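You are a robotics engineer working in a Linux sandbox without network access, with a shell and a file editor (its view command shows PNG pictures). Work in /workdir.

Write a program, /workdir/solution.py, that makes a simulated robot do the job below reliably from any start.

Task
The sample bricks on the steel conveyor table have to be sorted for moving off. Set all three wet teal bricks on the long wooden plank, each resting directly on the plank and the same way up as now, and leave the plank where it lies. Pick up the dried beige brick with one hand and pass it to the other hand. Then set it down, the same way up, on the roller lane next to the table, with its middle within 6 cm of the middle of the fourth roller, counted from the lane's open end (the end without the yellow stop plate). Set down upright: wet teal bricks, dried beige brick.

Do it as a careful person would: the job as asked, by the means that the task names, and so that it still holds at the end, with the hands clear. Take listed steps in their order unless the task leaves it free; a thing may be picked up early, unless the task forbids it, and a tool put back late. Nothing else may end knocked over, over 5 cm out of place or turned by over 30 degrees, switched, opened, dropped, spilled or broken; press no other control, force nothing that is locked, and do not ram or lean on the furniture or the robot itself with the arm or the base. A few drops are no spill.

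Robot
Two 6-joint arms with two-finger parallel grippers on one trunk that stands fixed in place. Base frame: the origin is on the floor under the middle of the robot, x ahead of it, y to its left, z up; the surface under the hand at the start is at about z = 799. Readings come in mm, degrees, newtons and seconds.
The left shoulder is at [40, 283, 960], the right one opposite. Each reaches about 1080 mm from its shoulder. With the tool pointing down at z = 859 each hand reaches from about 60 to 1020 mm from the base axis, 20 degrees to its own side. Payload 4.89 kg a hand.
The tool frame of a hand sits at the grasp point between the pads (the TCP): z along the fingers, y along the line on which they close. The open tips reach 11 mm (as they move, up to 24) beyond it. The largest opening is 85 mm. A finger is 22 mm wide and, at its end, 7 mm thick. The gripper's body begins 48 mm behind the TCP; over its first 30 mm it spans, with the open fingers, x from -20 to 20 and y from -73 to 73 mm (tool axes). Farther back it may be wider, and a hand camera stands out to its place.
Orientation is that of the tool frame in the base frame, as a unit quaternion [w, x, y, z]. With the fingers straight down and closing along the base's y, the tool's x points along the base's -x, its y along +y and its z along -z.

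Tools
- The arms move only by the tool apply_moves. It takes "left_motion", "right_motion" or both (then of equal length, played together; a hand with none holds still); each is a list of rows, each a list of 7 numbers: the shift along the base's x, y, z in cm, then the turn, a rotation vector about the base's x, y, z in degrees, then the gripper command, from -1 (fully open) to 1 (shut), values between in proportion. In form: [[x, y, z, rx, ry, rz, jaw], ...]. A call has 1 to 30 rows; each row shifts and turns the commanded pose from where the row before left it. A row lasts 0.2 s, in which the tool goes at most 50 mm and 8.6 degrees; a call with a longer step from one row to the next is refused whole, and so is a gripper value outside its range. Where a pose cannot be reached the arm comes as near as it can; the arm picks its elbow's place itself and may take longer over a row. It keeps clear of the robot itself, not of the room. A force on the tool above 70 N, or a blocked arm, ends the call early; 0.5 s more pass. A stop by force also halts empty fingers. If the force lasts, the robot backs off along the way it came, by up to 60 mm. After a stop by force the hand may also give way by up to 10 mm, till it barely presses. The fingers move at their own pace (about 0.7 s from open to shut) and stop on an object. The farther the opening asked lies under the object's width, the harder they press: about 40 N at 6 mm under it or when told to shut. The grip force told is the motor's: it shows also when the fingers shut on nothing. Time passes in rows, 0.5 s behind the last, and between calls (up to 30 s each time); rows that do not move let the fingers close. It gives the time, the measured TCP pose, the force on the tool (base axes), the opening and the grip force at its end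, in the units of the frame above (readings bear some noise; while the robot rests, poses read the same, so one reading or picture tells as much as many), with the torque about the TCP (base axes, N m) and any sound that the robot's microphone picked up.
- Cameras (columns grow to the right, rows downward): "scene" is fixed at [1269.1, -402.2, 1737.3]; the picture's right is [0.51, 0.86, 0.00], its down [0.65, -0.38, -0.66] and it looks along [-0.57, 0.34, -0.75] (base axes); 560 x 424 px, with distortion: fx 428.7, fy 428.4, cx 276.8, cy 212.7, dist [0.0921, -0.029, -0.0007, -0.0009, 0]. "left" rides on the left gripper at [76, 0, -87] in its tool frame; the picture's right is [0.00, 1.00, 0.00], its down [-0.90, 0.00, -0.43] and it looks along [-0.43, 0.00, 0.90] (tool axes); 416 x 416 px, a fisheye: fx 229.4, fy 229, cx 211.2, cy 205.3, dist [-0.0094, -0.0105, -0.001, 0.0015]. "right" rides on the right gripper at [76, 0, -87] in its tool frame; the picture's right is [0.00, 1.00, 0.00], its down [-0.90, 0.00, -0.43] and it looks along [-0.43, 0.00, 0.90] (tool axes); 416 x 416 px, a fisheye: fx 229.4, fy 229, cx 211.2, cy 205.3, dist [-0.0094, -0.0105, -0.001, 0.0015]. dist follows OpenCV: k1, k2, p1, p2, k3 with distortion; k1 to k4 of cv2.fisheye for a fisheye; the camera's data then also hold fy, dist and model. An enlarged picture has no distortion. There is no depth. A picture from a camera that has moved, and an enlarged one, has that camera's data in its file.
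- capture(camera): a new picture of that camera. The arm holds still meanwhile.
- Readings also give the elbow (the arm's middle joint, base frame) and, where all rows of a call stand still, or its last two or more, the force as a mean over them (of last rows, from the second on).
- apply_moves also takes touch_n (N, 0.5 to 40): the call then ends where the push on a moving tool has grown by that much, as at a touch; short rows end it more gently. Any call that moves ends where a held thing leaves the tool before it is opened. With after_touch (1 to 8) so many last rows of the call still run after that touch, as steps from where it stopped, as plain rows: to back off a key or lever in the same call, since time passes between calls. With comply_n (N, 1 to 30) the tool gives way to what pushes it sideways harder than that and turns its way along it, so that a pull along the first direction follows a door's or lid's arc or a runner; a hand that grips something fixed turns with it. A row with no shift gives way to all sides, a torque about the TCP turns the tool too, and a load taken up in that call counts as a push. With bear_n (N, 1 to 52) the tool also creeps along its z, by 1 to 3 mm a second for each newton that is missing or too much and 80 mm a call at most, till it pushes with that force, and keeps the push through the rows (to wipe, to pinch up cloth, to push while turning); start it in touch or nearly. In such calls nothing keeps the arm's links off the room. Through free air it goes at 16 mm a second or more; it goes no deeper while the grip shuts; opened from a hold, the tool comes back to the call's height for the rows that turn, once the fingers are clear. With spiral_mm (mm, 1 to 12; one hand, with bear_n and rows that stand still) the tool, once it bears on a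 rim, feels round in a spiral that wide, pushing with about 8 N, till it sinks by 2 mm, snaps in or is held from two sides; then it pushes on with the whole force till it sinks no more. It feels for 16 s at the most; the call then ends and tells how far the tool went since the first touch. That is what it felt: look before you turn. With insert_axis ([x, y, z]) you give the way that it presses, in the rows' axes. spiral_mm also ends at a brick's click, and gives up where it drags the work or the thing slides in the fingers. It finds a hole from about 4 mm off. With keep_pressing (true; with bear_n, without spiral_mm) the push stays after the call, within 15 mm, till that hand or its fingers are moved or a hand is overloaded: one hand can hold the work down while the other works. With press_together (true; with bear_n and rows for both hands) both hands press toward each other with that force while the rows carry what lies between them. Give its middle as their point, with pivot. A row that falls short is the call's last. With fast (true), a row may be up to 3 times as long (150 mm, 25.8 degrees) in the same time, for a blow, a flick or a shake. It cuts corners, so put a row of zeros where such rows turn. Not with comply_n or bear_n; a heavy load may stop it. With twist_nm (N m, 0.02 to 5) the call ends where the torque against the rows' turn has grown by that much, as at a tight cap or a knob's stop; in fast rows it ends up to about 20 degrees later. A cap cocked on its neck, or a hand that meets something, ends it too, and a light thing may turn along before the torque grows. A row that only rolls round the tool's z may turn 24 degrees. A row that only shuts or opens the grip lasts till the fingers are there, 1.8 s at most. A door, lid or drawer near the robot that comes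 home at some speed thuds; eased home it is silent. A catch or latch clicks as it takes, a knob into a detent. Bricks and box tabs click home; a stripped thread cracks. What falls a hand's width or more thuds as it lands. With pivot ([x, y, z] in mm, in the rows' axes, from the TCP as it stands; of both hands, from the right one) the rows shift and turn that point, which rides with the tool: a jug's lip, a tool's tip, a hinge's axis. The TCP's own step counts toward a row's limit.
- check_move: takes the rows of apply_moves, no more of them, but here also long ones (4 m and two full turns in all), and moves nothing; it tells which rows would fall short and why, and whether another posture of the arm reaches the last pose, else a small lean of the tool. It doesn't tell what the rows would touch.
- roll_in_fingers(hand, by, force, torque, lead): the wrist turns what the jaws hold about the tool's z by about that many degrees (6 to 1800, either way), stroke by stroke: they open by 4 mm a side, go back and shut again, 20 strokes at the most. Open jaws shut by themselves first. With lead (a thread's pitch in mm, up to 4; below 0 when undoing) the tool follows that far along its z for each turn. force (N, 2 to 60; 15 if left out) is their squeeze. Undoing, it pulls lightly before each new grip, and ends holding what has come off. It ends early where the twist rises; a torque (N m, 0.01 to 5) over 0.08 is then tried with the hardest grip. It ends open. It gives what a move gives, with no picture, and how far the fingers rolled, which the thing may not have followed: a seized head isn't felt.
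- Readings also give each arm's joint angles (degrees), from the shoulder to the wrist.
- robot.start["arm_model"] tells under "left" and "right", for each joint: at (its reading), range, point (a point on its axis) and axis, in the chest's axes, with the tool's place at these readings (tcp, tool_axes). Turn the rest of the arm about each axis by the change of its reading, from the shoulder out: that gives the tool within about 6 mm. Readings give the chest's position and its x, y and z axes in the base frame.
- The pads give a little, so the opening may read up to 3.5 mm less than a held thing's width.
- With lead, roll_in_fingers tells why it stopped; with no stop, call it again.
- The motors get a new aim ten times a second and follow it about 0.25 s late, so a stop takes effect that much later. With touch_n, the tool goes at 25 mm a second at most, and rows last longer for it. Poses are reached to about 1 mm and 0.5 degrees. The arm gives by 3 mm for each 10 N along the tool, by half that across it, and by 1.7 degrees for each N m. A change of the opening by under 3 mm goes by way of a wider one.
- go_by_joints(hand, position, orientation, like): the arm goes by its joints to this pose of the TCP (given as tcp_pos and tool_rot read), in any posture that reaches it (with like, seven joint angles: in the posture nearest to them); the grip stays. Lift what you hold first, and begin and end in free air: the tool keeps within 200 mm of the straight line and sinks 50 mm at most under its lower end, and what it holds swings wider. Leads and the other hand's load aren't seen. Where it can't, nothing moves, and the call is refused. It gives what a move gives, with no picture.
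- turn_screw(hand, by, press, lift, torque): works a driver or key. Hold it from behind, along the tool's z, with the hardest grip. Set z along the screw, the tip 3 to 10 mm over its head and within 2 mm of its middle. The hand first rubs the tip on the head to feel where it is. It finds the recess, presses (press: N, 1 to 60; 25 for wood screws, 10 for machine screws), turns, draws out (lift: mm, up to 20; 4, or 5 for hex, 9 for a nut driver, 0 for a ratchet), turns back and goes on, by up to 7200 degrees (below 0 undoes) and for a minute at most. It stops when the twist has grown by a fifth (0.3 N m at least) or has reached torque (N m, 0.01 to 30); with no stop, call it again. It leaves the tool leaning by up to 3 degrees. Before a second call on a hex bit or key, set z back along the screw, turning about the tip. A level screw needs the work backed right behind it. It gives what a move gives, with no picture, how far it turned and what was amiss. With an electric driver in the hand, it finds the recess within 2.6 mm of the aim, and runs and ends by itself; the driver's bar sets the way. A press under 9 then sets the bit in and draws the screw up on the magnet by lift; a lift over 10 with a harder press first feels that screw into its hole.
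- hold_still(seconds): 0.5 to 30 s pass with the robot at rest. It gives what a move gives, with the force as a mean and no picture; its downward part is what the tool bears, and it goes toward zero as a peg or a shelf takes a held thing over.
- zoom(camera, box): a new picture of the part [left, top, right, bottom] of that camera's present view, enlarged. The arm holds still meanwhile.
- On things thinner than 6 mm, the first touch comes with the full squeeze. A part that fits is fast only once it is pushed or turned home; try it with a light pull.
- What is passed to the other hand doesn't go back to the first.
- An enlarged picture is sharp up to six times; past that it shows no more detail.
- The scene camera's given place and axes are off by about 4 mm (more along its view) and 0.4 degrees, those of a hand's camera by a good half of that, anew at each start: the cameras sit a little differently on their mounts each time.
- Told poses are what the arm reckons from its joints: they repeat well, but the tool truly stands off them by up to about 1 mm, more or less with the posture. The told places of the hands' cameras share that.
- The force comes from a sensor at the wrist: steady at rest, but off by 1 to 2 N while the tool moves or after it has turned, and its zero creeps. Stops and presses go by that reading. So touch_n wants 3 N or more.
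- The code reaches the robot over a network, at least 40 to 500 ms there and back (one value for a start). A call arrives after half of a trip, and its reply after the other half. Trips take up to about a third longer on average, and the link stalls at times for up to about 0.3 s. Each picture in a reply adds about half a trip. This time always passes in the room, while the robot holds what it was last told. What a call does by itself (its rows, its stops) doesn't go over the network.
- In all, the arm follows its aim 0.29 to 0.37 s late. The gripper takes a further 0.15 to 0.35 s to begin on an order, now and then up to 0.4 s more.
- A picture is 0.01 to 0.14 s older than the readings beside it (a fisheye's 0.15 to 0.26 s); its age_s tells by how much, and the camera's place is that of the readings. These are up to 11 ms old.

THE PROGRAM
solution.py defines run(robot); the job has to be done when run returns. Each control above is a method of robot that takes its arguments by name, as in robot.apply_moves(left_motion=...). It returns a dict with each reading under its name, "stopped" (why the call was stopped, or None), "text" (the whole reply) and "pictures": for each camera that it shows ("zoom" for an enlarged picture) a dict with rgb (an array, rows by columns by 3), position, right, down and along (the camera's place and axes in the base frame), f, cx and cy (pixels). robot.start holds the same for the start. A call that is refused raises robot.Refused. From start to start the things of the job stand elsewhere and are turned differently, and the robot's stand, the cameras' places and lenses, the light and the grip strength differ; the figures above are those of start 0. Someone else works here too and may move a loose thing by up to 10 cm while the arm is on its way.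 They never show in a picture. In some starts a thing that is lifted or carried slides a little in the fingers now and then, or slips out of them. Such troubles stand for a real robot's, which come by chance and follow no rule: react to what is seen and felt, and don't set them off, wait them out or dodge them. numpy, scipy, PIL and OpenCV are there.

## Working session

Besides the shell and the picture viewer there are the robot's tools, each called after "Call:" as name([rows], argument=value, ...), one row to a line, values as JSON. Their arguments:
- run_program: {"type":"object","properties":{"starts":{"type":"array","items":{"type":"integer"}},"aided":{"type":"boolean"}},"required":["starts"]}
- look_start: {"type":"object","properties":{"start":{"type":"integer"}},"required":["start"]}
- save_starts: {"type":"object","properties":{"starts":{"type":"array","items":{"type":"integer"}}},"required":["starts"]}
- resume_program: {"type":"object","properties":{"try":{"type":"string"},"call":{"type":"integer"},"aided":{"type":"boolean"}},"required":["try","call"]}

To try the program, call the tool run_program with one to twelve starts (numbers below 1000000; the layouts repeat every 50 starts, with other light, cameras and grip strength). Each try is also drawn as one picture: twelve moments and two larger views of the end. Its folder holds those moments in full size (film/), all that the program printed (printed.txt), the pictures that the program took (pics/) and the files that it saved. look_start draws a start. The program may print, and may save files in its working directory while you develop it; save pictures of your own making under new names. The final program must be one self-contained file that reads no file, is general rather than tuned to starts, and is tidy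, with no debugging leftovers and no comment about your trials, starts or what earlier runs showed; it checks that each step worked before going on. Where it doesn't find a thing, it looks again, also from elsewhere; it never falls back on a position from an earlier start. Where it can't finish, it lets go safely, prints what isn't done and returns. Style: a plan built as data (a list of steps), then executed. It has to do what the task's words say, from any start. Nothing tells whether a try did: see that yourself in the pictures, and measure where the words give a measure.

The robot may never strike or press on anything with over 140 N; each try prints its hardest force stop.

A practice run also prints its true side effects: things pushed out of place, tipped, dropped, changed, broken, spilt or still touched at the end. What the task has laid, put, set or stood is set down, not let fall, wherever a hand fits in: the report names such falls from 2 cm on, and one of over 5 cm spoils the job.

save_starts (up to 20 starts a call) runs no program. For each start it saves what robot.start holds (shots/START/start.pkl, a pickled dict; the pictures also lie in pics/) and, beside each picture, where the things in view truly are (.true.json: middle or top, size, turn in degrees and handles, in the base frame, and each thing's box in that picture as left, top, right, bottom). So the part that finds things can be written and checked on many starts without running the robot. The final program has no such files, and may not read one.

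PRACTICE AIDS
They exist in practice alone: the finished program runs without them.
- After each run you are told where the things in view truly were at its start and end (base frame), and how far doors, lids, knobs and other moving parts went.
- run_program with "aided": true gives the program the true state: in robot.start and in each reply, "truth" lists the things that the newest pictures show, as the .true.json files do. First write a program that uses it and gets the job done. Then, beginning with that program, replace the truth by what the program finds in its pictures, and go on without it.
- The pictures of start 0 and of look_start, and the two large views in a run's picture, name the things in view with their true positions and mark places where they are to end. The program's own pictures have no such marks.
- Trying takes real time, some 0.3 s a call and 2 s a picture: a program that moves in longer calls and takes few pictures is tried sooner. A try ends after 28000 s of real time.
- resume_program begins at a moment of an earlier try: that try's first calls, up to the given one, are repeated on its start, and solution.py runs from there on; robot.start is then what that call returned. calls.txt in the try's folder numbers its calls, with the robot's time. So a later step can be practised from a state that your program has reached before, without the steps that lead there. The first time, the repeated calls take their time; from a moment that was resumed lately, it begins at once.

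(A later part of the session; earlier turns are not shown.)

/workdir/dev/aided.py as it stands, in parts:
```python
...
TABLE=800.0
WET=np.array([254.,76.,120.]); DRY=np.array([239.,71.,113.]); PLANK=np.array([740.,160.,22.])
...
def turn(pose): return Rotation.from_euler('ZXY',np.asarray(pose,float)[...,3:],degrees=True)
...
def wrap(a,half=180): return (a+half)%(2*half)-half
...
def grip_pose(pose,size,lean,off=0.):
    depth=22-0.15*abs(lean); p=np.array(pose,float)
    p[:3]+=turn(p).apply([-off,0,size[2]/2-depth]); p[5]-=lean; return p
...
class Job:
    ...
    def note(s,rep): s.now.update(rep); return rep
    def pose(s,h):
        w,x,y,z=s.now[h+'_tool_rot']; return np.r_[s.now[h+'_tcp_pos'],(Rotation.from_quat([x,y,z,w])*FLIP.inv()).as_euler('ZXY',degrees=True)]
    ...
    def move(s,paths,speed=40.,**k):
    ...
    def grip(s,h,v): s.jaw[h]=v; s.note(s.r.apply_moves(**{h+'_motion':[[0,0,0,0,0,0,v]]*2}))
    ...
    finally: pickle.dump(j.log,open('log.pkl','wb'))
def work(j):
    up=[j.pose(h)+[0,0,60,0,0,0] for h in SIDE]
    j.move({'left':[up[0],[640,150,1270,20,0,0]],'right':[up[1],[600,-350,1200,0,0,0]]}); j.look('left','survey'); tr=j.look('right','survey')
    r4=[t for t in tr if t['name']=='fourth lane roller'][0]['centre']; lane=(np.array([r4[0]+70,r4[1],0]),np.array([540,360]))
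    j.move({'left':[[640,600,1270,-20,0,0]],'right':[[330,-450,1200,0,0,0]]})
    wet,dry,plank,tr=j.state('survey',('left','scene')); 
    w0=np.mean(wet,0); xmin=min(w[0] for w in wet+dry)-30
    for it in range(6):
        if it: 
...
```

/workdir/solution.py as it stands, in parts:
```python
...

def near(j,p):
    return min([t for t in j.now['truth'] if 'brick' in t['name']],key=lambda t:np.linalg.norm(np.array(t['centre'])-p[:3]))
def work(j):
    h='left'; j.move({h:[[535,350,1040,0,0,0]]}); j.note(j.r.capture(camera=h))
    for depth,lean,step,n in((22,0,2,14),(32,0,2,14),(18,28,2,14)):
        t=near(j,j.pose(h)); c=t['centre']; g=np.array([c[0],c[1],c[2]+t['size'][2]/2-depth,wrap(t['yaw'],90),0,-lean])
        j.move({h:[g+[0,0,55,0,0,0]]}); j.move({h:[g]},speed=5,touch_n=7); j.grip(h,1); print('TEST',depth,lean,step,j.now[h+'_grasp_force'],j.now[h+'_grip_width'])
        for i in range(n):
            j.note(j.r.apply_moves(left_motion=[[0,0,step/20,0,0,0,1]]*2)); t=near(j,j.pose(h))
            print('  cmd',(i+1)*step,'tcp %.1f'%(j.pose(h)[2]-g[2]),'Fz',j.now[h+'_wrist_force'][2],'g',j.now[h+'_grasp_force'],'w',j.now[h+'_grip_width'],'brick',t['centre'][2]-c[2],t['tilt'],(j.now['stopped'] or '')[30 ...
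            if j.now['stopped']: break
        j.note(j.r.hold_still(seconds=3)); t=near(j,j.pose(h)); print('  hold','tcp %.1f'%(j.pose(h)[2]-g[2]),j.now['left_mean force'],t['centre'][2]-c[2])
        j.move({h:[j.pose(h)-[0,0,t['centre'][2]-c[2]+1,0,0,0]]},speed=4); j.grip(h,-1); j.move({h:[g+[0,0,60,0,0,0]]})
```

Call:
run_program(starts=[1], aided=true)

```text
start 1: the program ran to its end; ended at 97 s after 65 calls; force stops 0; side effects: none; picture: runs/007_start1/film.png
truly, at the start (base frame, mm): wet brick middle [535.0, 350.0, 860.0], turned 0.0 degrees; wooden plank middle [795.0, 300.0, 811.0], turned 0.0 degrees; wet brick middle [535.0, -10.0, 860.0], turned 0.0 degrees; wet brick middle [549.0, 188.0, 860.0], turned -20.0 degrees; dried brick middle [598.0, 611.0, 856.0], turned 117.0 degrees; roller lane top [570.0, -330.0, 800.0], turned -90.0 degrees; second lane roller middle [519.0, -330.0, 780.0], turned to 0.0 degrees (shut 0.0, open 360.0); first lane roller middle [475.0, -330.0, 780.0], turned to 0.0 degrees (shut 0.0, open 360.0); third lane roller middle [563.0, -330.0, 780.0], turned to 0.0 degrees (shut 0.0, open 360.0); fourth lane roller middle [607.0, -330.0, 780.0], turned to 0.0 degrees (shut 0.0, open 360.0); fifth lane roller middle [651.0, -330.0, 780.0], turned to 0.0 degrees (shut 0.0, open 360.0); sixth lane roller middle [695.0, -330.0, 780.0], turned to 0.0 degrees (shut 0.0, open 360.0); seventh lane roller middle [739.0, -330.0, 780.0], turned to 0.0 degrees (shut 0.0, open 360.0)
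truly, at the end (base frame, mm): wet brick middle [531.0, 354.0, 860.0], turned 0.0 degrees; wooden plank middle [795.0, 300.0, 811.0], turned 0.0 degrees; wet brick middle [535.0, -10.0, 860.0], turned 0.0 degrees; wet brick middle [549.0, 188.0, 860.0], turned -20.0 degrees; dried brick middle [598.0, 611.0, 856.0], turned 117.0 degrees; roller lane top [570.0, -330.0, 800.0], turned -90.0 degrees; second lane roller middle [519.0, -330.0, 780.0], turned to 0.0 degrees (shut 0.0, open 360.0); first lane roller middle [475.0, -330.0, 780.0], turned to 0.0 degrees (shut 0.0, open 360.0); third lane roller middle [563.0, -330.0, 780.0], turned to 0.0 degrees (shut 0.0, open 360.0); fourth lane roller middle [607.0, -330.0, 780.0], turned to 0.0 degrees (shut 0.0, open 360.0); fifth lane roller middle [651.0, -330.0, 780.0], turned to 0.0 degrees (shut 0.0, open 360.0); sixth lane roller middle [695.0, -330.0, 780.0], turned to 0.0 degrees (shut 0.0, open 360.0); seventh lane roller middle [739.0, -330.0, 780.0], turned to 0.0 degrees (shut 0.0, open 360.0)
truly, parts that move: second lane roller turns from 0 (shut) to 360 (open) degrees: 0 at the start, 0 to 0 on the way, 0 at the end; first lane roller turns from 0 (shut) to 360 (open) degrees: 0 at the start, 0 to 0 on the way, 0 at the end; third lane roller turns from 0 (shut) to 360 (open) degrees: 0 at the start, 0 to 0 on the way, 0 at the end; fourth lane roller turns from 0 (shut) to 360 (open) degrees: 0 at the start, 0 to 0 on the way, 0 at the end; fifth lane roller turns from 0 (shut) to 360 (open) degrees: 0 at the start, 0 to 0 on the way, 0 at the end; sixth lane roller turns from 0 (shut) to 360 (open) degrees: 0 at the start, 0 to 0 on the way, 0 at the end; seventh lane roller turns from 0 (shut)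 to 360 (open) degrees: 0 at the start, 0 to 0 on the way, 0 at the end
TEST 22 0 2 19.2 76.0
  cmd 2 tcp 0.0 Fz -5.5 g 19.8 w 76.0 brick 0.0 0 
  cmd 4 tcp 0.2 Fz -10.5 g 20.0 w 76.0 brick 0.0 0 
  cmd 6 tcp 0.6 Fz -9.5 g 20.0 w 76.0 brick 0.0 0 
  cmd 8 tcp 0.9 Fz -17.1 g 19.4 w 76.0 brick 0.0 0 
  cmd 10 tcp 1.0 Fz -23.5 g 19.8 w 76.0 brick 0.0 0 
  cmd 12 tcp 1.0 Fz -29.3 g 20.4 w 76.0 brick 0.0 0 
  cmd 14 tcp 1.1 Fz -31.4 g 19.4 w 76.0 brick 0.0 0 
  cmd 16 tcp 5.0 Fz -36.1 g 19.6 w 76.0 brick 0.0 0 
  cmd 18 tcp 7.6 Fz -34.8 g 20.1 w 76.0 brick 0.0 0 
  cmd 20 tcp 10.0 Fz -31.6 g 19.9 w 76.0 brick 0.0 0 
  cmd 22 tcp 12.5 Fz -32.3 g 19.6 w 76.0 brick 0.0 0 
  cmd 24 tcp 12.8 Fz -35.1 g 20.3 w 76.0 brick 0.0 0 
  cmd 26 tcp 16.8 Fz -32.3 g 19.6 w 76.0 brick 0.0 0 
  cmd 28 tcp 17.1 Fz -35.5 g 20.2 w 76.0 brick 0.0 0 
  hold tcp 17.2 [0.14, 0.45, -35.51] 0.0
TEST 32 0 2 19.5 76.5
  cmd 2 tcp 0.9 Fz -2.9 g 18.4 w 76.0 brick 0.0 0 
  cmd 4 tcp 1.0 Fz -5.0 g 18.0 w 76.0 brick 0.0 0 
  cmd 6 tcp 1.2 Fz -12.6 g 18.0 w 76.0 brick 0.0 0 
  cmd 8 tcp 1.6 Fz -16.3 g 17.8 w 76.0 brick 0.0 0 
  cmd 10 tcp 1.9 Fz -18.6 g 18.4 w 76.0 brick 0.0 0 
  cmd 12 tcp 2.1 Fz -23.5 g 18.2 w 76.0 brick 0.0 0 
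  cmd 14 tcp 2.4 Fz -27.7 g 18.0 w 76.0 brick 0.0 0 
  cmd 16 tcp 4.3 Fz -32.7 g 18.5 w 76.0 brick 0.0 0 
  cmd 18 tcp 8.3 Fz -29.3 g 18.6 w 76.0 brick 0.0 0 
  cmd 20 tcp 9.9 Fz -31.3 g 17.9 w 76.0 brick 0.0 0 
  cmd 22 tcp 11.2 Fz -32.4 g 18.6 w 76.0 brick 0.0 0 
  cmd 24 tcp 13.2 Fz -31.9 g 18.3 w 76.0 brick 0.0 0 
  cmd 26 tcp 16.2 Fz -31.0 g 18.4 w 76.0 brick 0.0 0 
  cmd 28 tcp 17.4 Fz -31.9 g 17.9 w 76.0 brick 0.0 0 
  hold tcp 17.4 [0.59, 1.87, -31.84] 0.0
TEST 18 28 2 20.0 76.0
  cmd 2 tcp -0.2 Fz -3.2 g 20.0 w 76.0 brick 0.0 0 
  cmd 4 tcp 0.1 Fz -10.7 g 19.9 w 76.0 brick 0.0 0 
  cmd 6 tcp 0.1 Fz -10.9 g 19.4 w 76.0 brick 0.0 0 
  cmd 8 tcp 0.2 Fz -16.5 g 19.8 w 76.0 brick 0.0 0 
  cmd 10 tcp 0.4 Fz -19.8 g 19.3 w 76.0 brick 0.0 0 
  cmd 12 tcp 0.5 Fz -25.5 g 19.4 w 76.0 brick 0.0 0 
  cmd 14 tcp 1.7 Fz -35.2 g 19.2 w 76.0 brick 0.0 0 
  cmd 16 tcp 5.8 Fz -32.5 g 20.0 w 76.0 brick 0.0 0 
  cmd 18 tcp 9.1 Fz -29.5 g 20.2 w 76.0 brick 0.0 0 
  cmd 20 tcp 9.4 Fz -32.9 g 20.0 w 76.0 brick 0.0 0 
  cmd 22 tcp 12.4 Fz -31.2 g 19.7 w 76.0 brick 0.0 0 
  cmd 24 tcp 13.9 Fz -31.7 g 19.3 w 76.0 brick 0.0 0 
  cmd 26 tcp 15.4 Fz -32.2 g 19.9 w 76.0 brick 0.0 0 
  cmd 28 tcp 18.1 Fz -32.1 g 19.5 w 76.0 brick 0.0 0 
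  hold tcp 18.2 [0.03, 1.09, -30.57] 0.0
```

```bash
cd /workdir; d=$(ls -d runs/* | tail -1); head -24 $d/printed.txt
```

```text
TEST 22 0 2 19.2 76.0
  cmd 2 tcp 0.0 Fz -5.5 g 19.8 w 76.0 brick 0.0 0 
  cmd 4 tcp 0.2 Fz -10.5 g 20.0 w 76.0 brick 0.0 0 
  cmd 6 tcp 0.6 Fz -9.5 g 20.0 w 76.0 brick 0.0 0 
  cmd 8 tcp 0.9 Fz -17.1 g 19.4 w 76.0 brick 0.0 0 
  cmd 10 tcp 1.0 Fz -23.5 g 19.8 w 76.0 brick 0.0 0 
  cmd 12 tcp 1.0 Fz -29.3 g 20.4 w 76.0 brick 0.0 0 
  cmd 14 tcp 1.1 Fz -31.4 g 19.4 w 76.0 brick 0.0 0 
  cmd 16 tcp 5.0 Fz -36.1 g 19.6 w 76.0 brick 0.0 0 
  cmd 18 tcp 7.6 Fz -34.8 g 20.1 w 76.0 brick 0.0 0 
  cmd 20 tcp 10.0 Fz -31.6 g 19.9 w 76.0 brick 0.0 0 
  cmd 22 tcp 12.5 Fz -32.3 g 19.6 w 76.0 brick 0.0 0 
  cmd 24 tcp 12.8 Fz -35.1 g 20.3 w 76.0 brick 0.0 0 
  cmd 26 tcp 16.8 Fz -32.3 g 19.6 w 76.0 brick 0.0 0 
  cmd 28 tcp 17.1 Fz -35.5 g 20.2 w 76.0 brick 0.0 0 
  hold tcp 17.2 [0.14, 0.45, -35.51] 0.0
TEST 32 0 2 19.5 76.5
  cmd 2 tcp 0.9 Fz -2.9 g 18.4 w 76.0 brick 0.0 0 
  cmd 4 tcp 1.0 Fz -5.0 g 18.0 w 76.0 brick 0.0 0 
  cmd 6 tcp 1.2 Fz -12.6 g 18.0 w 76.0 brick 0.0 0 
  cmd 8 tcp 1.6 Fz -16.3 g 17.8 w 76.0 brick 0.0 0 
  cmd 10 tcp 1.9 Fz -18.6 g 18.4 w 76.0 brick 0.0 0 
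  cmd 12 tcp 2.1 Fz -23.5 g 18.2 w 76.0 brick 0.0 0 
  cmd 14 tcp 2.4 Fz -27.7 g 18.0 w 76.0 brick 0.0 0 
```

```bash
cd /workdir; python3 - <<'E'
s=open('dev/aided.py').read()
s=s[:s.index('def work(j)')]+'''
def near(j,p):
    return min([t for t in j.now['truth'] if 'brick' in t['name']],key=lambda t:np.linalg.norm(np.array(t['centre'])-p[:3]))
def work(j):
    h='left'; j.move({h:[[535,350,1040,0,0,0]]}); j.note(j.r.capture(camera=h))
    t=near(j,j.pose(h)); c=t['centre']; g=np.array([c[0],c[1],c[2]+t['size'][2]/2-22,wrap(t['yaw'],90),0,0])
    j.move({h:[g+[0,0,55,0,0,0]]}); j.move({h:[g]},speed=5,touch_n=7)
    for w in (73,70,66,60,50,40,25,10,3,0):
        j.grip(h,1-2*w/85); print('ask',w,j.now[h+'_grasp_force'],j.now[h+'_grip_width'])
    j.grip(h,-1); j.grip(h,0.); print('direct 42',j.now[h+'_grasp_force'],j.now[h+'_grip_width'])
    for i in range(3):
        j.move({h:[j.pose(h)+[0,0,12,0,0,0]]},speed=3); t=near(j,j.pose(h)); print('tcp %.1f'%(j.pose(h)[2]-g[2]),'Fz',j.now[h+'_wrist_force'][2],'g',j.now[h+'_grasp_force'],'brick',t['centre'][2]-c[2])
    j.move({h:[j.pose(h)-[0,0,t['centre'][2]-c[2]+1,0,0,0]]},speed=4); j.grip(h,-1); j.move({h:[g+[0,0,60,0,0,0]]})
'''
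open('solution.py','w').write(s)
E
```

```text
(no output)
```

Call:
run_program(starts=[1], aided=true)

```text
start 1: the program ran to its end; ended at 36 s after 22 calls; force stops 0; side effects: none; picture: runs/008_start1/film.png
truly, at the start (base frame, mm): wet brick middle [535.0, 350.0, 860.0], turned 0.0 degrees; wooden plank middle [795.0, 300.0, 811.0], turned 0.0 degrees; wet brick middle [535.0, -10.0, 860.0], turned 0.0 degrees; wet brick middle [549.0, 188.0, 860.0], turned -20.0 degrees; dried brick middle [598.0, 611.0, 856.0], turned 117.0 degrees; roller lane top [570.0, -330.0, 800.0], turned -90.0 degrees; second lane roller middle [519.0, -330.0, 780.0], turned to 0.0 degrees (shut 0.0, open 360.0); first lane roller middle [475.0, -330.0, 780.0], turned to 0.0 degrees (shut 0.0, open 360.0); third lane roller middle [563.0, -330.0, 780.0], turned to 0.0 degrees (shut 0.0, open 360.0); fourth lane roller middle [607.0, -330.0, 780.0], turned to 0.0 degrees (shut 0.0, open 360.0); fifth lane roller middle [651.0, -330.0, 780.0], turned to 0.0 degrees (shut 0.0, open 360.0); sixth lane roller middle [695.0, -330.0, 780.0], turned to 0.0 degrees (shut 0.0, open 360.0); seventh lane roller middle [739.0, -330.0, 780.0], turned to 0.0 degrees (shut 0.0, open 360.0)
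truly, at the end (base frame, mm): wet brick middle [533.0, 350.0, 860.0], turned 0.0 degrees; wooden plank middle [795.0, 300.0, 811.0], turned 0.0 degrees; wet brick middle [535.0, -10.0, 860.0], turned 0.0 degrees; wet brick middle [549.0, 188.0, 860.0], turned -20.0 degrees; dried brick middle [598.0, 611.0, 856.0], turned 117.0 degrees; roller lane top [570.0, -330.0, 800.0], turned -90.0 degrees; second lane roller middle [519.0, -330.0, 780.0], turned to 0.0 degrees (shut 0.0, open 360.0); first lane roller middle [475.0, -330.0, 780.0], turned to 0.0 degrees (shut 0.0, open 360.0); third lane roller middle [563.0, -330.0, 780.0], turned to 0.0 degrees (shut 0.0, open 360.0); fourth lane roller middle [607.0, -330.0, 780.0], turned to 0.0 degrees (shut 0.0, open 360.0); fifth lane roller middle [651.0, -330.0, 780.0], turned to 0.0 degrees (shut 0.0, open 360.0); sixth lane roller middle [695.0, -330.0, 780.0], turned to 0.0 degrees (shut 0.0, open 360.0); seventh lane roller middle [739.0, -330.0, 780.0], turned to 0.0 degrees (shut 0.0, open 360.0)
truly, parts that move: second lane roller turns from 0 (shut) to 360 (open) degrees: 0 at the start, 0 to 0 on the way, 0 at the end; first lane roller turns from 0 (shut) to 360 (open) degrees: 0 at the start, 0 to 0 on the way, 0 at the end; third lane roller turns from 0 (shut) to 360 (open) degrees: 0 at the start, 0 to 0 on the way, 0 at the end; fourth lane roller turns from 0 (shut) to 360 (open) degrees: 0 at the start, 0 to 0 on the way, 0 at the end; fifth lane roller turns from 0 (shut) to 360 (open) degrees: 0 at the start, 0 to 0 on the way, 0 at the end; sixth lane roller turns from 0 (shut) to 360 (open) degrees: 0 at the start, 0 to 0 on the way, 0 at the end; seventh lane roller turns from 0 (shut)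 to 360 (open) degrees: 0 at the start, 0 to 0 on the way, 0 at the end
ask 73 6.1 76.0
ask 70 15.7 76.0
ask 66 20.3 76.0
ask 60 20.1 76.0
ask 50 19.6 76.0
ask 40 20.1 76.0
ask 25 19.7 76.0
ask 10 20.0 76.0
ask 3 20.1 76.0
ask 0 19.8 76.0
direct 42 20.2 76.0
tcp -0.2 Fz -33.5 g 19.2 brick 0.0
tcp 12.9 Fz -35.2 g 19.9 brick 0.0
tcp 24.5 Fz -35.2 g 20.1 brick 0.0
```

```bash
cd /workdir; python3 - <<'E'
s=open('dev/aided.py').read()
s=s[:s.index('def work(j)')]+'''
def near(j,p):
    return min([t for t in j.now['truth'] if 'brick' in t['name']],key=lambda t:np.linalg.norm(np.array(t['centre'])-p[:3]))
def rep(j,tag,h='left'):
    p=j.pose(h); t=near(j,p); pl=[u['centre'] for u in j.now['truth'] if 'plank' in u['name']]
    print(tag,p,'F',j.now[h+'_wrist_force'],'M',j.now[h+'_moment'],'w',j.now[h+'_grip_width'],'g',j.now[h+'_grasp_force'],'|',t['centre'],t['yaw'],t['tilt'],t['foot_top_z'][0],'inhand',turn(p).inv().apply(t['centre']-p[:3]),pl)
def barrow(B,yaw,tilt,size,z=TABLE):
    p=np.array([0,0,0,yaw,0,-tilt],float); p[:3]=[B[0],B[1],z]+turn(p).apply([size[0]/2,0,size[2]/2]); return p
def work(j):
    h='left'; j.move({h:[[560,500,1100,0,0,0]]}); j.note(j.r.capture(camera=h))
    t=[t for t in j.now['truth'] if 'dried' in t['name']][0]; c=t['centre']; g=np.array([c[0],c[1],913-22,wrap(t['yaw'],90),0,0])
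    j.move({h:[g+[0,0,55,0,0,0]]}); j.move({h:[g]},speed=5,touch_n=7); j.grip(h,1); rep(j,'dry grip')
    j.move({h:[g+[0,0,14,0,0,0]]},speed=3); rep(j,'dry lift'); j.move({h:[g+[0,0,30,0,0,0]]},speed=4); rep(j,'dry lift2')
    j.note(j.r.hold_still(seconds=5)); rep(j,'dry hold'); j.move({h:[g+[-30,100,30,0,0,0]]},speed=12); rep(j,'dry moved')
    j.move({h:[g+[-30,100,-10,0,0,0]]},speed=4,touch_n=12); j.grip(h,-1); j.move({h:[j.pose(h)+[0,0,90,0,0,0]]})
    g=np.array([535,-10,920-26,0,0,0.]); j.move({h:[g+[0,0,100,0,0,0]]}); j.note(j.r.capture(camera=h))
    for phi in (20,):
        t=near(j,g); c=np.array(t['centre']); g[:2]=c[:2]
        j.move({h:[g+[0,0,55,0,0,0]]}); j.move({h:[g]},speed=5,touch_n=7); j.grip(h,1); piv=np.array([c[0],c[1]-38,800])
        way=[np.r_[piv+Rotation.from_euler('x',a,degrees=True).apply(g[:3]-piv)+[0,0,a/4],0,a,0] for a in np.linspace(0,phi,5)]
        j.move({h:way[1:]},speed=6); rep(j,'rolled')
        for i in range(3): j.move({h:[j.pose(h)+[0,0,6,0,0,0]]},speed=3); rep(j,'roll lift')
        j.move({h:way[::-1]},speed=8); j.grip(h,-1); j.move({h:[g+[0,0,70,0,0,0]]}); rep(j,'after')
    d=85; B=np.array([535-127.,350]); G=lambda B,y,t:grip_pose(barrow(B,y,t,WET),WET,0,-d); g=G(B,0,0)
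    j.move({h:[g+[0,0,100,0,0,0]]}); j.note(j.r.capture(camera=h)); j.move({h:[g+[0,0,50,0,0,0]]}); j.move({h:[g]},speed=5,touch_n=7); j.grip(h,1)
    j.move({h:[G(B,0,t)+[0,0,min(t,7),0,0,0] for t in(3,6,12)]},speed=8); rep(j,'tilt12')
    j.move({h:[G(B,y,12) for y in(4,8,12)]},speed=15); rep(j,'pivot12'); j.move({h:[G(B,y,12) for y in(8,4,0)]},speed=15); rep(j,'pivot0')
    j.move({h:[G(B+[80,0],0,12)]},speed=15); rep(j,'pull'); j.move({h:[G(B+[40,0],0,12)]},speed=15); rep(j,'push')
    j.move({h:[G(B+[40,0],0,t) for t in(18,24)]},speed=15); rep(j,'tilt24')
    B=np.array([715-63.,350]); j.move({h:[G(B,0,24)]},speed=15); rep(j,'pull')
    t0=np.degrees(np.arctan2(22,63)); j.move({h:[G(B,0,t0)]},speed=8); rep(j,'edge'); o=np.hypot(22,63); way=[]
    for t in np.linspace(t0,0,5)[1:]:
        r=np.radians(t); way.append(grip_pose(barrow([715-o*np.cos(r),350],0,t,WET,822-o*np.sin(r)),WET,0,-d))
    j.move({h:way},speed=8); rep(j,'flat'); j.grip(h,-1); j.move({h:[j.pose(h)+[0,0,80,0,0,0]]}); rep(j,'done')
'''
open('solution.py','w').write(s)
E
```

```text
(no output)
```

Call:
run_program(starts=[1], aided=true)

```text
start 1: the program ran to its end; ended at 96 s after 40 calls; force stops 0; side effects: none; picture: runs/009_start1/film.png
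truly, at the start (base frame, mm): wet brick middle [535.0, 350.0, 860.0], turned 0.0 degrees; wooden plank middle [795.0, 300.0, 811.0], turned 0.0 degrees; wet brick middle [535.0, -10.0, 860.0], turned 0.0 degrees; wet brick middle [549.0, 188.0, 860.0], turned -20.0 degrees; dried brick middle [598.0, 611.0, 856.0], turned 117.0 degrees; roller lane top [570.0, -330.0, 800.0], turned -90.0 degrees; second lane roller middle [519.0, -330.0, 780.0], turned to 0.0 degrees (shut 0.0, open 360.0); first lane roller middle [475.0, -330.0, 780.0], turned to 0.0 degrees (shut 0.0, open 360.0); third lane roller middle [563.0, -330.0, 780.0], turned to 0.0 degrees (shut 0.0, open 360.0); fourth lane roller middle [607.0, -330.0, 780.0], turned to 0.0 degrees (shut 0.0, open 360.0); fifth lane roller middle [651.0, -330.0, 780.0], turned to 0.0 degrees (shut 0.0, open 360.0); sixth lane roller middle [695.0, -330.0, 780.0], turned to 0.0 degrees (shut 0.0, open 360.0); seventh lane roller middle [739.0, -330.0, 780.0], turned to 0.0 degrees (shut 0.0, open 360.0)
truly, at the end (base frame, mm): wet brick middle [778.0, 350.0, 882.0], turned 0.0 degrees; wooden plank middle [795.0, 300.0, 811.0], turned 0.0 degrees; wet brick middle [535.0, -5.0, 860.0], turned 0.0 degrees; wet brick middle [549.0, 188.0, 860.0], turned -20.0 degrees; dried brick middle [568.0, 711.0, 856.0], turned 117.0 degrees; roller lane top [570.0, -330.0, 800.0], turned -90.0 degrees; rubber mallet middle [985.0, 420.0, 829.0], turned -86.0 degrees; bolt middle [1115.0, 430.0, 809.0], turned -25.0 degrees; spanner middle [965.0, 90.0, 804.0], turned -98.0 degrees; bolt middle [1115.0, 520.0, 809.0], turned -75.0 degrees; second lane roller middle [519.0, -330.0, 780.0], turned to 0.0 degrees (shut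 0.0, open 360.0); first lane roller middle [475.0, -330.0, 780.0], turned to 0.0 degrees (shut 0.0, open 360.0); third lane roller middle [563.0, -330.0, 780.0], turned to 0.0 degrees (shut 0.0, open 360.0); start button middle [1242.0, 320.0, 975.0], slid to -0.0 (shut 0.0, open 5.0); main switch middle [1233.0, 440.0, 975.0], turned to -45.0 degrees (shut -45.0, open 45.0); fourth lane roller middle [607.0, -330.0, 780.0], turned to 0.0 degrees (shut 0.0, open 360.0)
truly, parts that move: second lane roller turns from 0 (shut) to 360 (open) degrees: 0 at the start, 0 to 0 on the way, 0 at the end; first lane roller turns from 0 (shut) to 360 (open) degrees: 0 at the start, 0 to 0 on the way, 0 at the end; third lane roller turns from 0 (shut) to 360 (open) degrees: 0 at the start, 0 to 0 on the way, 0 at the end; fourth lane roller turns from 0 (shut) to 360 (open) degrees: 0 at the start, 0 to 0 on the way, 0 at the end; fifth lane roller turns from 0 (shut) to 360 (open) degrees: 0 at the start, 0 to 0 on the way, 0 at the end; sixth lane roller turns from 0 (shut) to 360 (open) degrees: 0 at the start, 0 to 0 on the way, 0 at the end; seventh lane roller turns from 0 (shut) to 360 (open) degrees: 0 at the start, 0 to 0 on the way, 0 at the end; eighth lane roller turns from 0 (shut) to 360 (open) degrees: 0 at the start, 0 to 0 on the way, 0 at the end
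-0.5 -34. ] [[795.0, 300.0, 811.0]]
roll lift [534.4 -43.1 907.2  -0.   19.1   0.2] F [0.0, 1.1, -34.9] M [-0.68, 0.11, 0.0] w 76.0 g 19.6 | [534.0, -30.0, 869.0] 0.0 18 800.0 inhand [ -0.2  -0.1 -40.4] [[795.0, 300.0, 811.0]]
roll lift [535.6 -43.2 915.    0.1  19.1  -0. ] F [0.5, 2.4, -31.2] M [-0.74, -0.03, 0.03] w 76.0 g 19.9 | [535.0, -28.0, 869.0] 0.0 18 800.0 inhand [ -0.6  -0.7 -48.4] [[795.0, 300.0, 811.0]]
after [532.6 -12.7 965.9  -0.2   1.6   0.5] F [0.1, 0.7, -0.9] M [-0.1, 0.02, 0.0] w 85.2 g 0.1 | [535.0, -5.0, 860.0] 0.0 0 800.0 inhand [   3.2    4.7 -106.1] [[795.0, 300.0, 811.0]]
tilt12 [592.8 351.  943.4   0.4   0.1 -11.7] F [-3.0, -0.7, -26.4] M [-0.03, 0.07, 0.16] w 76.0 g 19.7 | [518.0, 351.0, 887.0] 0.0 13 800.0 inhand [-84.7   0.4 -40.1] [[795.0, 300.0, 811.0]]
pivot12 [593.4 388.6 944.3  11.8   0.  -12.2] F [1.3, -0.5, -22.1] M [-0.22, 0.1, 0.05] w 76.0 g 19.9 | [520.0, 374.0, 887.0] 12.0 13 800.0 inhand [-85.3   0.7 -40.1] [[795.0, 300.0, 811.0]]
pivot0 [595.2 350.2 939.5   0.1   0.1 -12.2] F [1.0, -0.9, -23.5] M [-0.09, 0.03, 0.16] w 76.0 g 19.4 | [519.0, 350.0, 883.0] 0.0 11 800.0 inhand [-86.4  -0.1 -39.2] [[795.0, 300.0, 811.0]]
pull [674.3 349.7 938.6  -0.2   0.  -11.6] F [-4.0, -1.6, -25.5] M [0.13, 0.03, 0.02] w 76.0 g 20.2 | [598.0, 350.0, 882.0] 0.0 10 800.0 inhand [-86.1  -0.  -40.1] [[795.0, 300.0, 811.0]]
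push [638.3 350.3 942.5  -0.1   0.1 -12.5] F [7.4, -0.5, -18.2] M [-0.19, 0.31, -0.02] w 76.0 g 19.6 | [563.0, 351.0, 884.0] 0.0 11 800.0 inhand [-86.2   0.4 -40.8] [[795.0, 300.0, 811.0]]
tilt24 [601.1 351.  976.2  -0.   -0.2 -24.2] F [8.6, 2.6, -15.9] M [0.15, 0.03, -0.28] w 76.0 g 19.8 | [539.0, 351.0, 904.0] 0.0 22 800.0 inhand [-86.3   0.2 -40.3] [[795.0, 300.0, 811.0]]
pull [802.8 349.1 972.7   0.2  -0.2 -23.2] F [-4.0, -2.0, -26.4] M [0.09, 0.2, 0.07] w 76.0 g 19.6 | [738.0, 349.0, 901.0] 0.0 21 800.0 inhand [-87.8   0.3 -40.4] [[795.0, 300.0, 811.0]]
edge [819.4 349.  962.5  -0.    0.  -19.5] F [-7.4, -1.8, -24.7] M [0.07, 0.31, 0.0] w 76.0 g 19.9 | [750.0, 349.0, 895.0] 0.0 17 800.0 inhand [-87.9   0.  -40.5] [[795.0, 300.0, 811.0]]
flat [860.7 349.6 927.3   0.1   0.2  -0.8] F [-10.8, 0.2, -14.2] M [-0.25, -0.05, 0.26] w 76.0 g 20.4 | [774.0, 350.0, 882.0] 0.0 0 822.0 inhand [-87.3   0.4 -44.1] [[795.0, 300.0, 811.0]]
done [ 861.3  350.6 1002.    -0.     0.    -0.5] F [0.1, -0.1, -0.6] M [0.02, 0.02, -0.02] w 85.2 g 0.0 | [778.0, 350.0, 882.0] 0.0 0 822.0 inhand [ -84.3   -0.6 -119.3] [[795.0, 300.0, 811.0]]
```

```bash
cd /workdir; d=$(ls -d runs/* | tail -1); head -12 $d/printed.txt
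```

```text
dry grip [597.9 610.8 891.2 -62.9  -0.2   0. ] F [-2.4, -1.2, 2.4] M [-0.22, 0.28, 0.13] w 71.5 g 19.8 | [598.0, 611.0, 856.0] 117.0 0 800.0 inhand [ -0.1   0.3 -35.2] [[795.0, 300.0, 811.0]]
dry lift [598.1 611.3 894.7 -62.9  -0.2   0.3] F [0.1, 0.3, -32.1] M [-0.03, 0.03, 0.01] w 71.2 g 19.5 | [598.0, 612.0, 860.0] 117.0 0 802.0 inhand [ -0.5   0.3 -34.7] [[795.0, 300.0, 811.0]]
dry lift2 [598.5 610.8 931.1 -62.9   0.3   0. ] F [0.2, 1.4, -31.9] M [-0.18, 0.04, -0.01] w 71.2 g 19.5 | [599.0, 611.0, 895.0] 117.0 0 839.0 inhand [  0.1   0.4 -36.1] [[795.0, 300.0, 811.0]]
dry hold [598.5 610.8 931.1 -62.9   0.3   0. ] F [-0.5, 1.7, -31.6] M [-0.2, -0.05, 0.0] w 71.2 g 19.5 | [599.0, 611.0, 895.0] 117.0 0 839.0 inhand [  0.1   0.4 -36.1] [[795.0, 300.0, 811.0]]
dry moved [567.7 711.  921.5 -62.9   0.2  -0. ] F [-0.9, -0.6, -30.7] M [0.13, -0.14, 0.02] w 71.2 g 19.8 | [568.0, 711.0, 886.0] 117.0 0 829.0 inhand [  0.1   0.2 -35.5] [[795.0, 300.0, 811.0]]
STOP stopped in row 11 (left hand): the force on the tool changed by as much as was asked; the commanded pose now lies on the row's line, as far along as the tool got
rolled [534.9 -43.  901.2  -0.   19.5   0.2] F [0.9, 6.0, -8.4] M [-0.51, 0.04, -0.03] w 76.0 g 19.5 | [535.0, -32.0, 869.0] 0.0 19 800.0 inhand [  0.2  -0.4 -34. ] [[795.0, 300.0, 811.0]]
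roll lift [534.8 -42.8 901.2  -0.   19.5   0.2] F [4.9, 2.5, -22.7] M [-0.66, -0.16, -0.06] w 76.0 g 19.7 | [535.0, -32.0, 869.0] 0.0 19 800.0 inhand [  0.3  -0.5 -34. ] [[795.0, 300.0, 811.0]]
roll lift [534.4 -43.1 907.2  -0.   19.1   0.2] F [0.0, 1.1, -34.9] M [-0.68, 0.11, 0.0] w 76.0 g 19.6 | [534.0, -30.0, 869.0] 0.0 18 800.0 inhand [ -0.2  -0.1 -40.4] [[795.0, 300.0, 811.0]]
roll lift [535.6 -43.2 915.    0.1  19.1  -0. ] F [0.5, 2.4, -31.2] M [-0.74, -0.03, 0.03] w 76.0 g 19.9 | [535.0, -28.0, 869.0] 0.0 18 800.0 inhand [ -0.6  -0.7 -48.4] [[795.0, 300.0, 811.0]]
after [532.6 -12.7 965.9  -0.2   1.6   0.5] F [0.1, 0.7, -0.9] M [-0.1, 0.02, 0.0] w 85.2 g 0.1 | [535.0, -5.0, 860.0] 0.0 0 800.0 inhand [   3.2    4.7 -106.1] [[795.0, 300.0, 811.0]]
tilt12 [592.8 351.  943.4   0.4   0.1 -11.7] F [-3.0, -0.7, -26.4] M [-0.03, 0.07, 0.16] w 76.0 g 19.7 | [518.0, 351.0, 887.0] 0.0 13 800.0 inhand [-84.7   0.4 -40.1] [[795.0, 300.0, 811.0]]
```

```bash
cd /workdir; ls; ls dev runs; cat dev/cam.py; cat dev/summ.py
```

```text
dev
pics
runs
shots
solution.py
start0
dev:
aided.py
base.py
cam.py
grid.py
m0.png
m1.png
m2.png
m3.png
m4.png
plantest.py
summ.py
v.png

runs:
003_start0
004_start0
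005_start1
005_start9
006_start0
006_start1
006_start2
006_start3
006_start4
006_start5
006_start6
006_start9
007_start1
008_start1
009_start1
import numpy as np, cv2, pickle, json
def proj(pic,P):
    d=np.asarray(P,float)-pic['position']; x,y,z=d@pic['right'],d@pic['down'],d@pic['along']
    k=pic.get('dist')
    if pic.get('model')=='fisheye':
        r=np.hypot(x,y)+1e-9; t=np.arctan2(r,z); t2=t*t
        s=t*(1+t2*(k[0]+t2*(k[1]+t2*(k[2]+t2*k[3]))))/r; a,b=x*s,y*s
    else:
        a,b=x/z,y/z
        if k is not None:
            r2=a*a+b*b; g=1+r2*(k[0]+r2*(k[1]+r2*k[4]))
            a,b=a*g+2*k[2]*a*b+k[3]*(r2+2*a*a), b*g+k[2]*(r2+2*b*b)+2*k[3]*a*b
    return np.stack([pic['cx']+pic['f']*a,pic['cy']+pic.get('fy',pic['f'])*b],-1)
def warp(pic,x0,x1,y0,y1,z,s):
    X,Y=np.meshgrid(np.arange(x0,x1,s),np.arange(y0,y1,s),indexing='ij')
    uv=proj(pic,np.stack([X,Y,np.full(X.shape,z)],-1)).astype(np.float32)
    return cv2.remap(pic['rgb'],uv[...,0],uv[...,1],cv2.INTER_CUBIC)
def shot(s):
    d=pickle.load(open(f'/workdir/shots/{s}/start.pkl','rb')); th={}
    for c in ['scene','left','right']:
        for t in json.load(open(f'/workdir/shots/{s}/pics/000_{c}.true.json'))['things']:
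            th.setdefault((t['name'],tuple(t.get('centre',t.get('top')))),t)
    return d,list(th.values())
import json,pickle,glob,numpy as np,sys
for s in sorted(int(p.split('/')[1]) for p in glob.glob('shots/*')):
    d=pickle.load(open(f'shots/{s}/start.pkl','rb'))
    th={}
    for c in ['scene','left','right']:
        for t in json.load(open(f'shots/{s}/pics/000_{c}.true.json'))['things']:
            th.setdefault((t['name'],tuple(t.get('centre',t.get('top')))),(t,c))
    print('---',s,'cam',d['pictures']['scene']['position'],d['pictures']['scene']['along'],d['pictures']['scene']['f'],'L',d['left_tcp_pos'],'R',d['right_tcp_pos'],'chest',d['chest position'])
    for (n,c),(t,cam) in sorted(th.items()):
        if 'lane roller' in n and n.split()[0] not in('first','fourth'): continue
        print('  ',n,c,t.get('size'),t.get('yaw'),t.get('axis',''),'' if cam=='scene' else cam)
    print('   nroll',sum('lane roller' in n for n,c in th))
```

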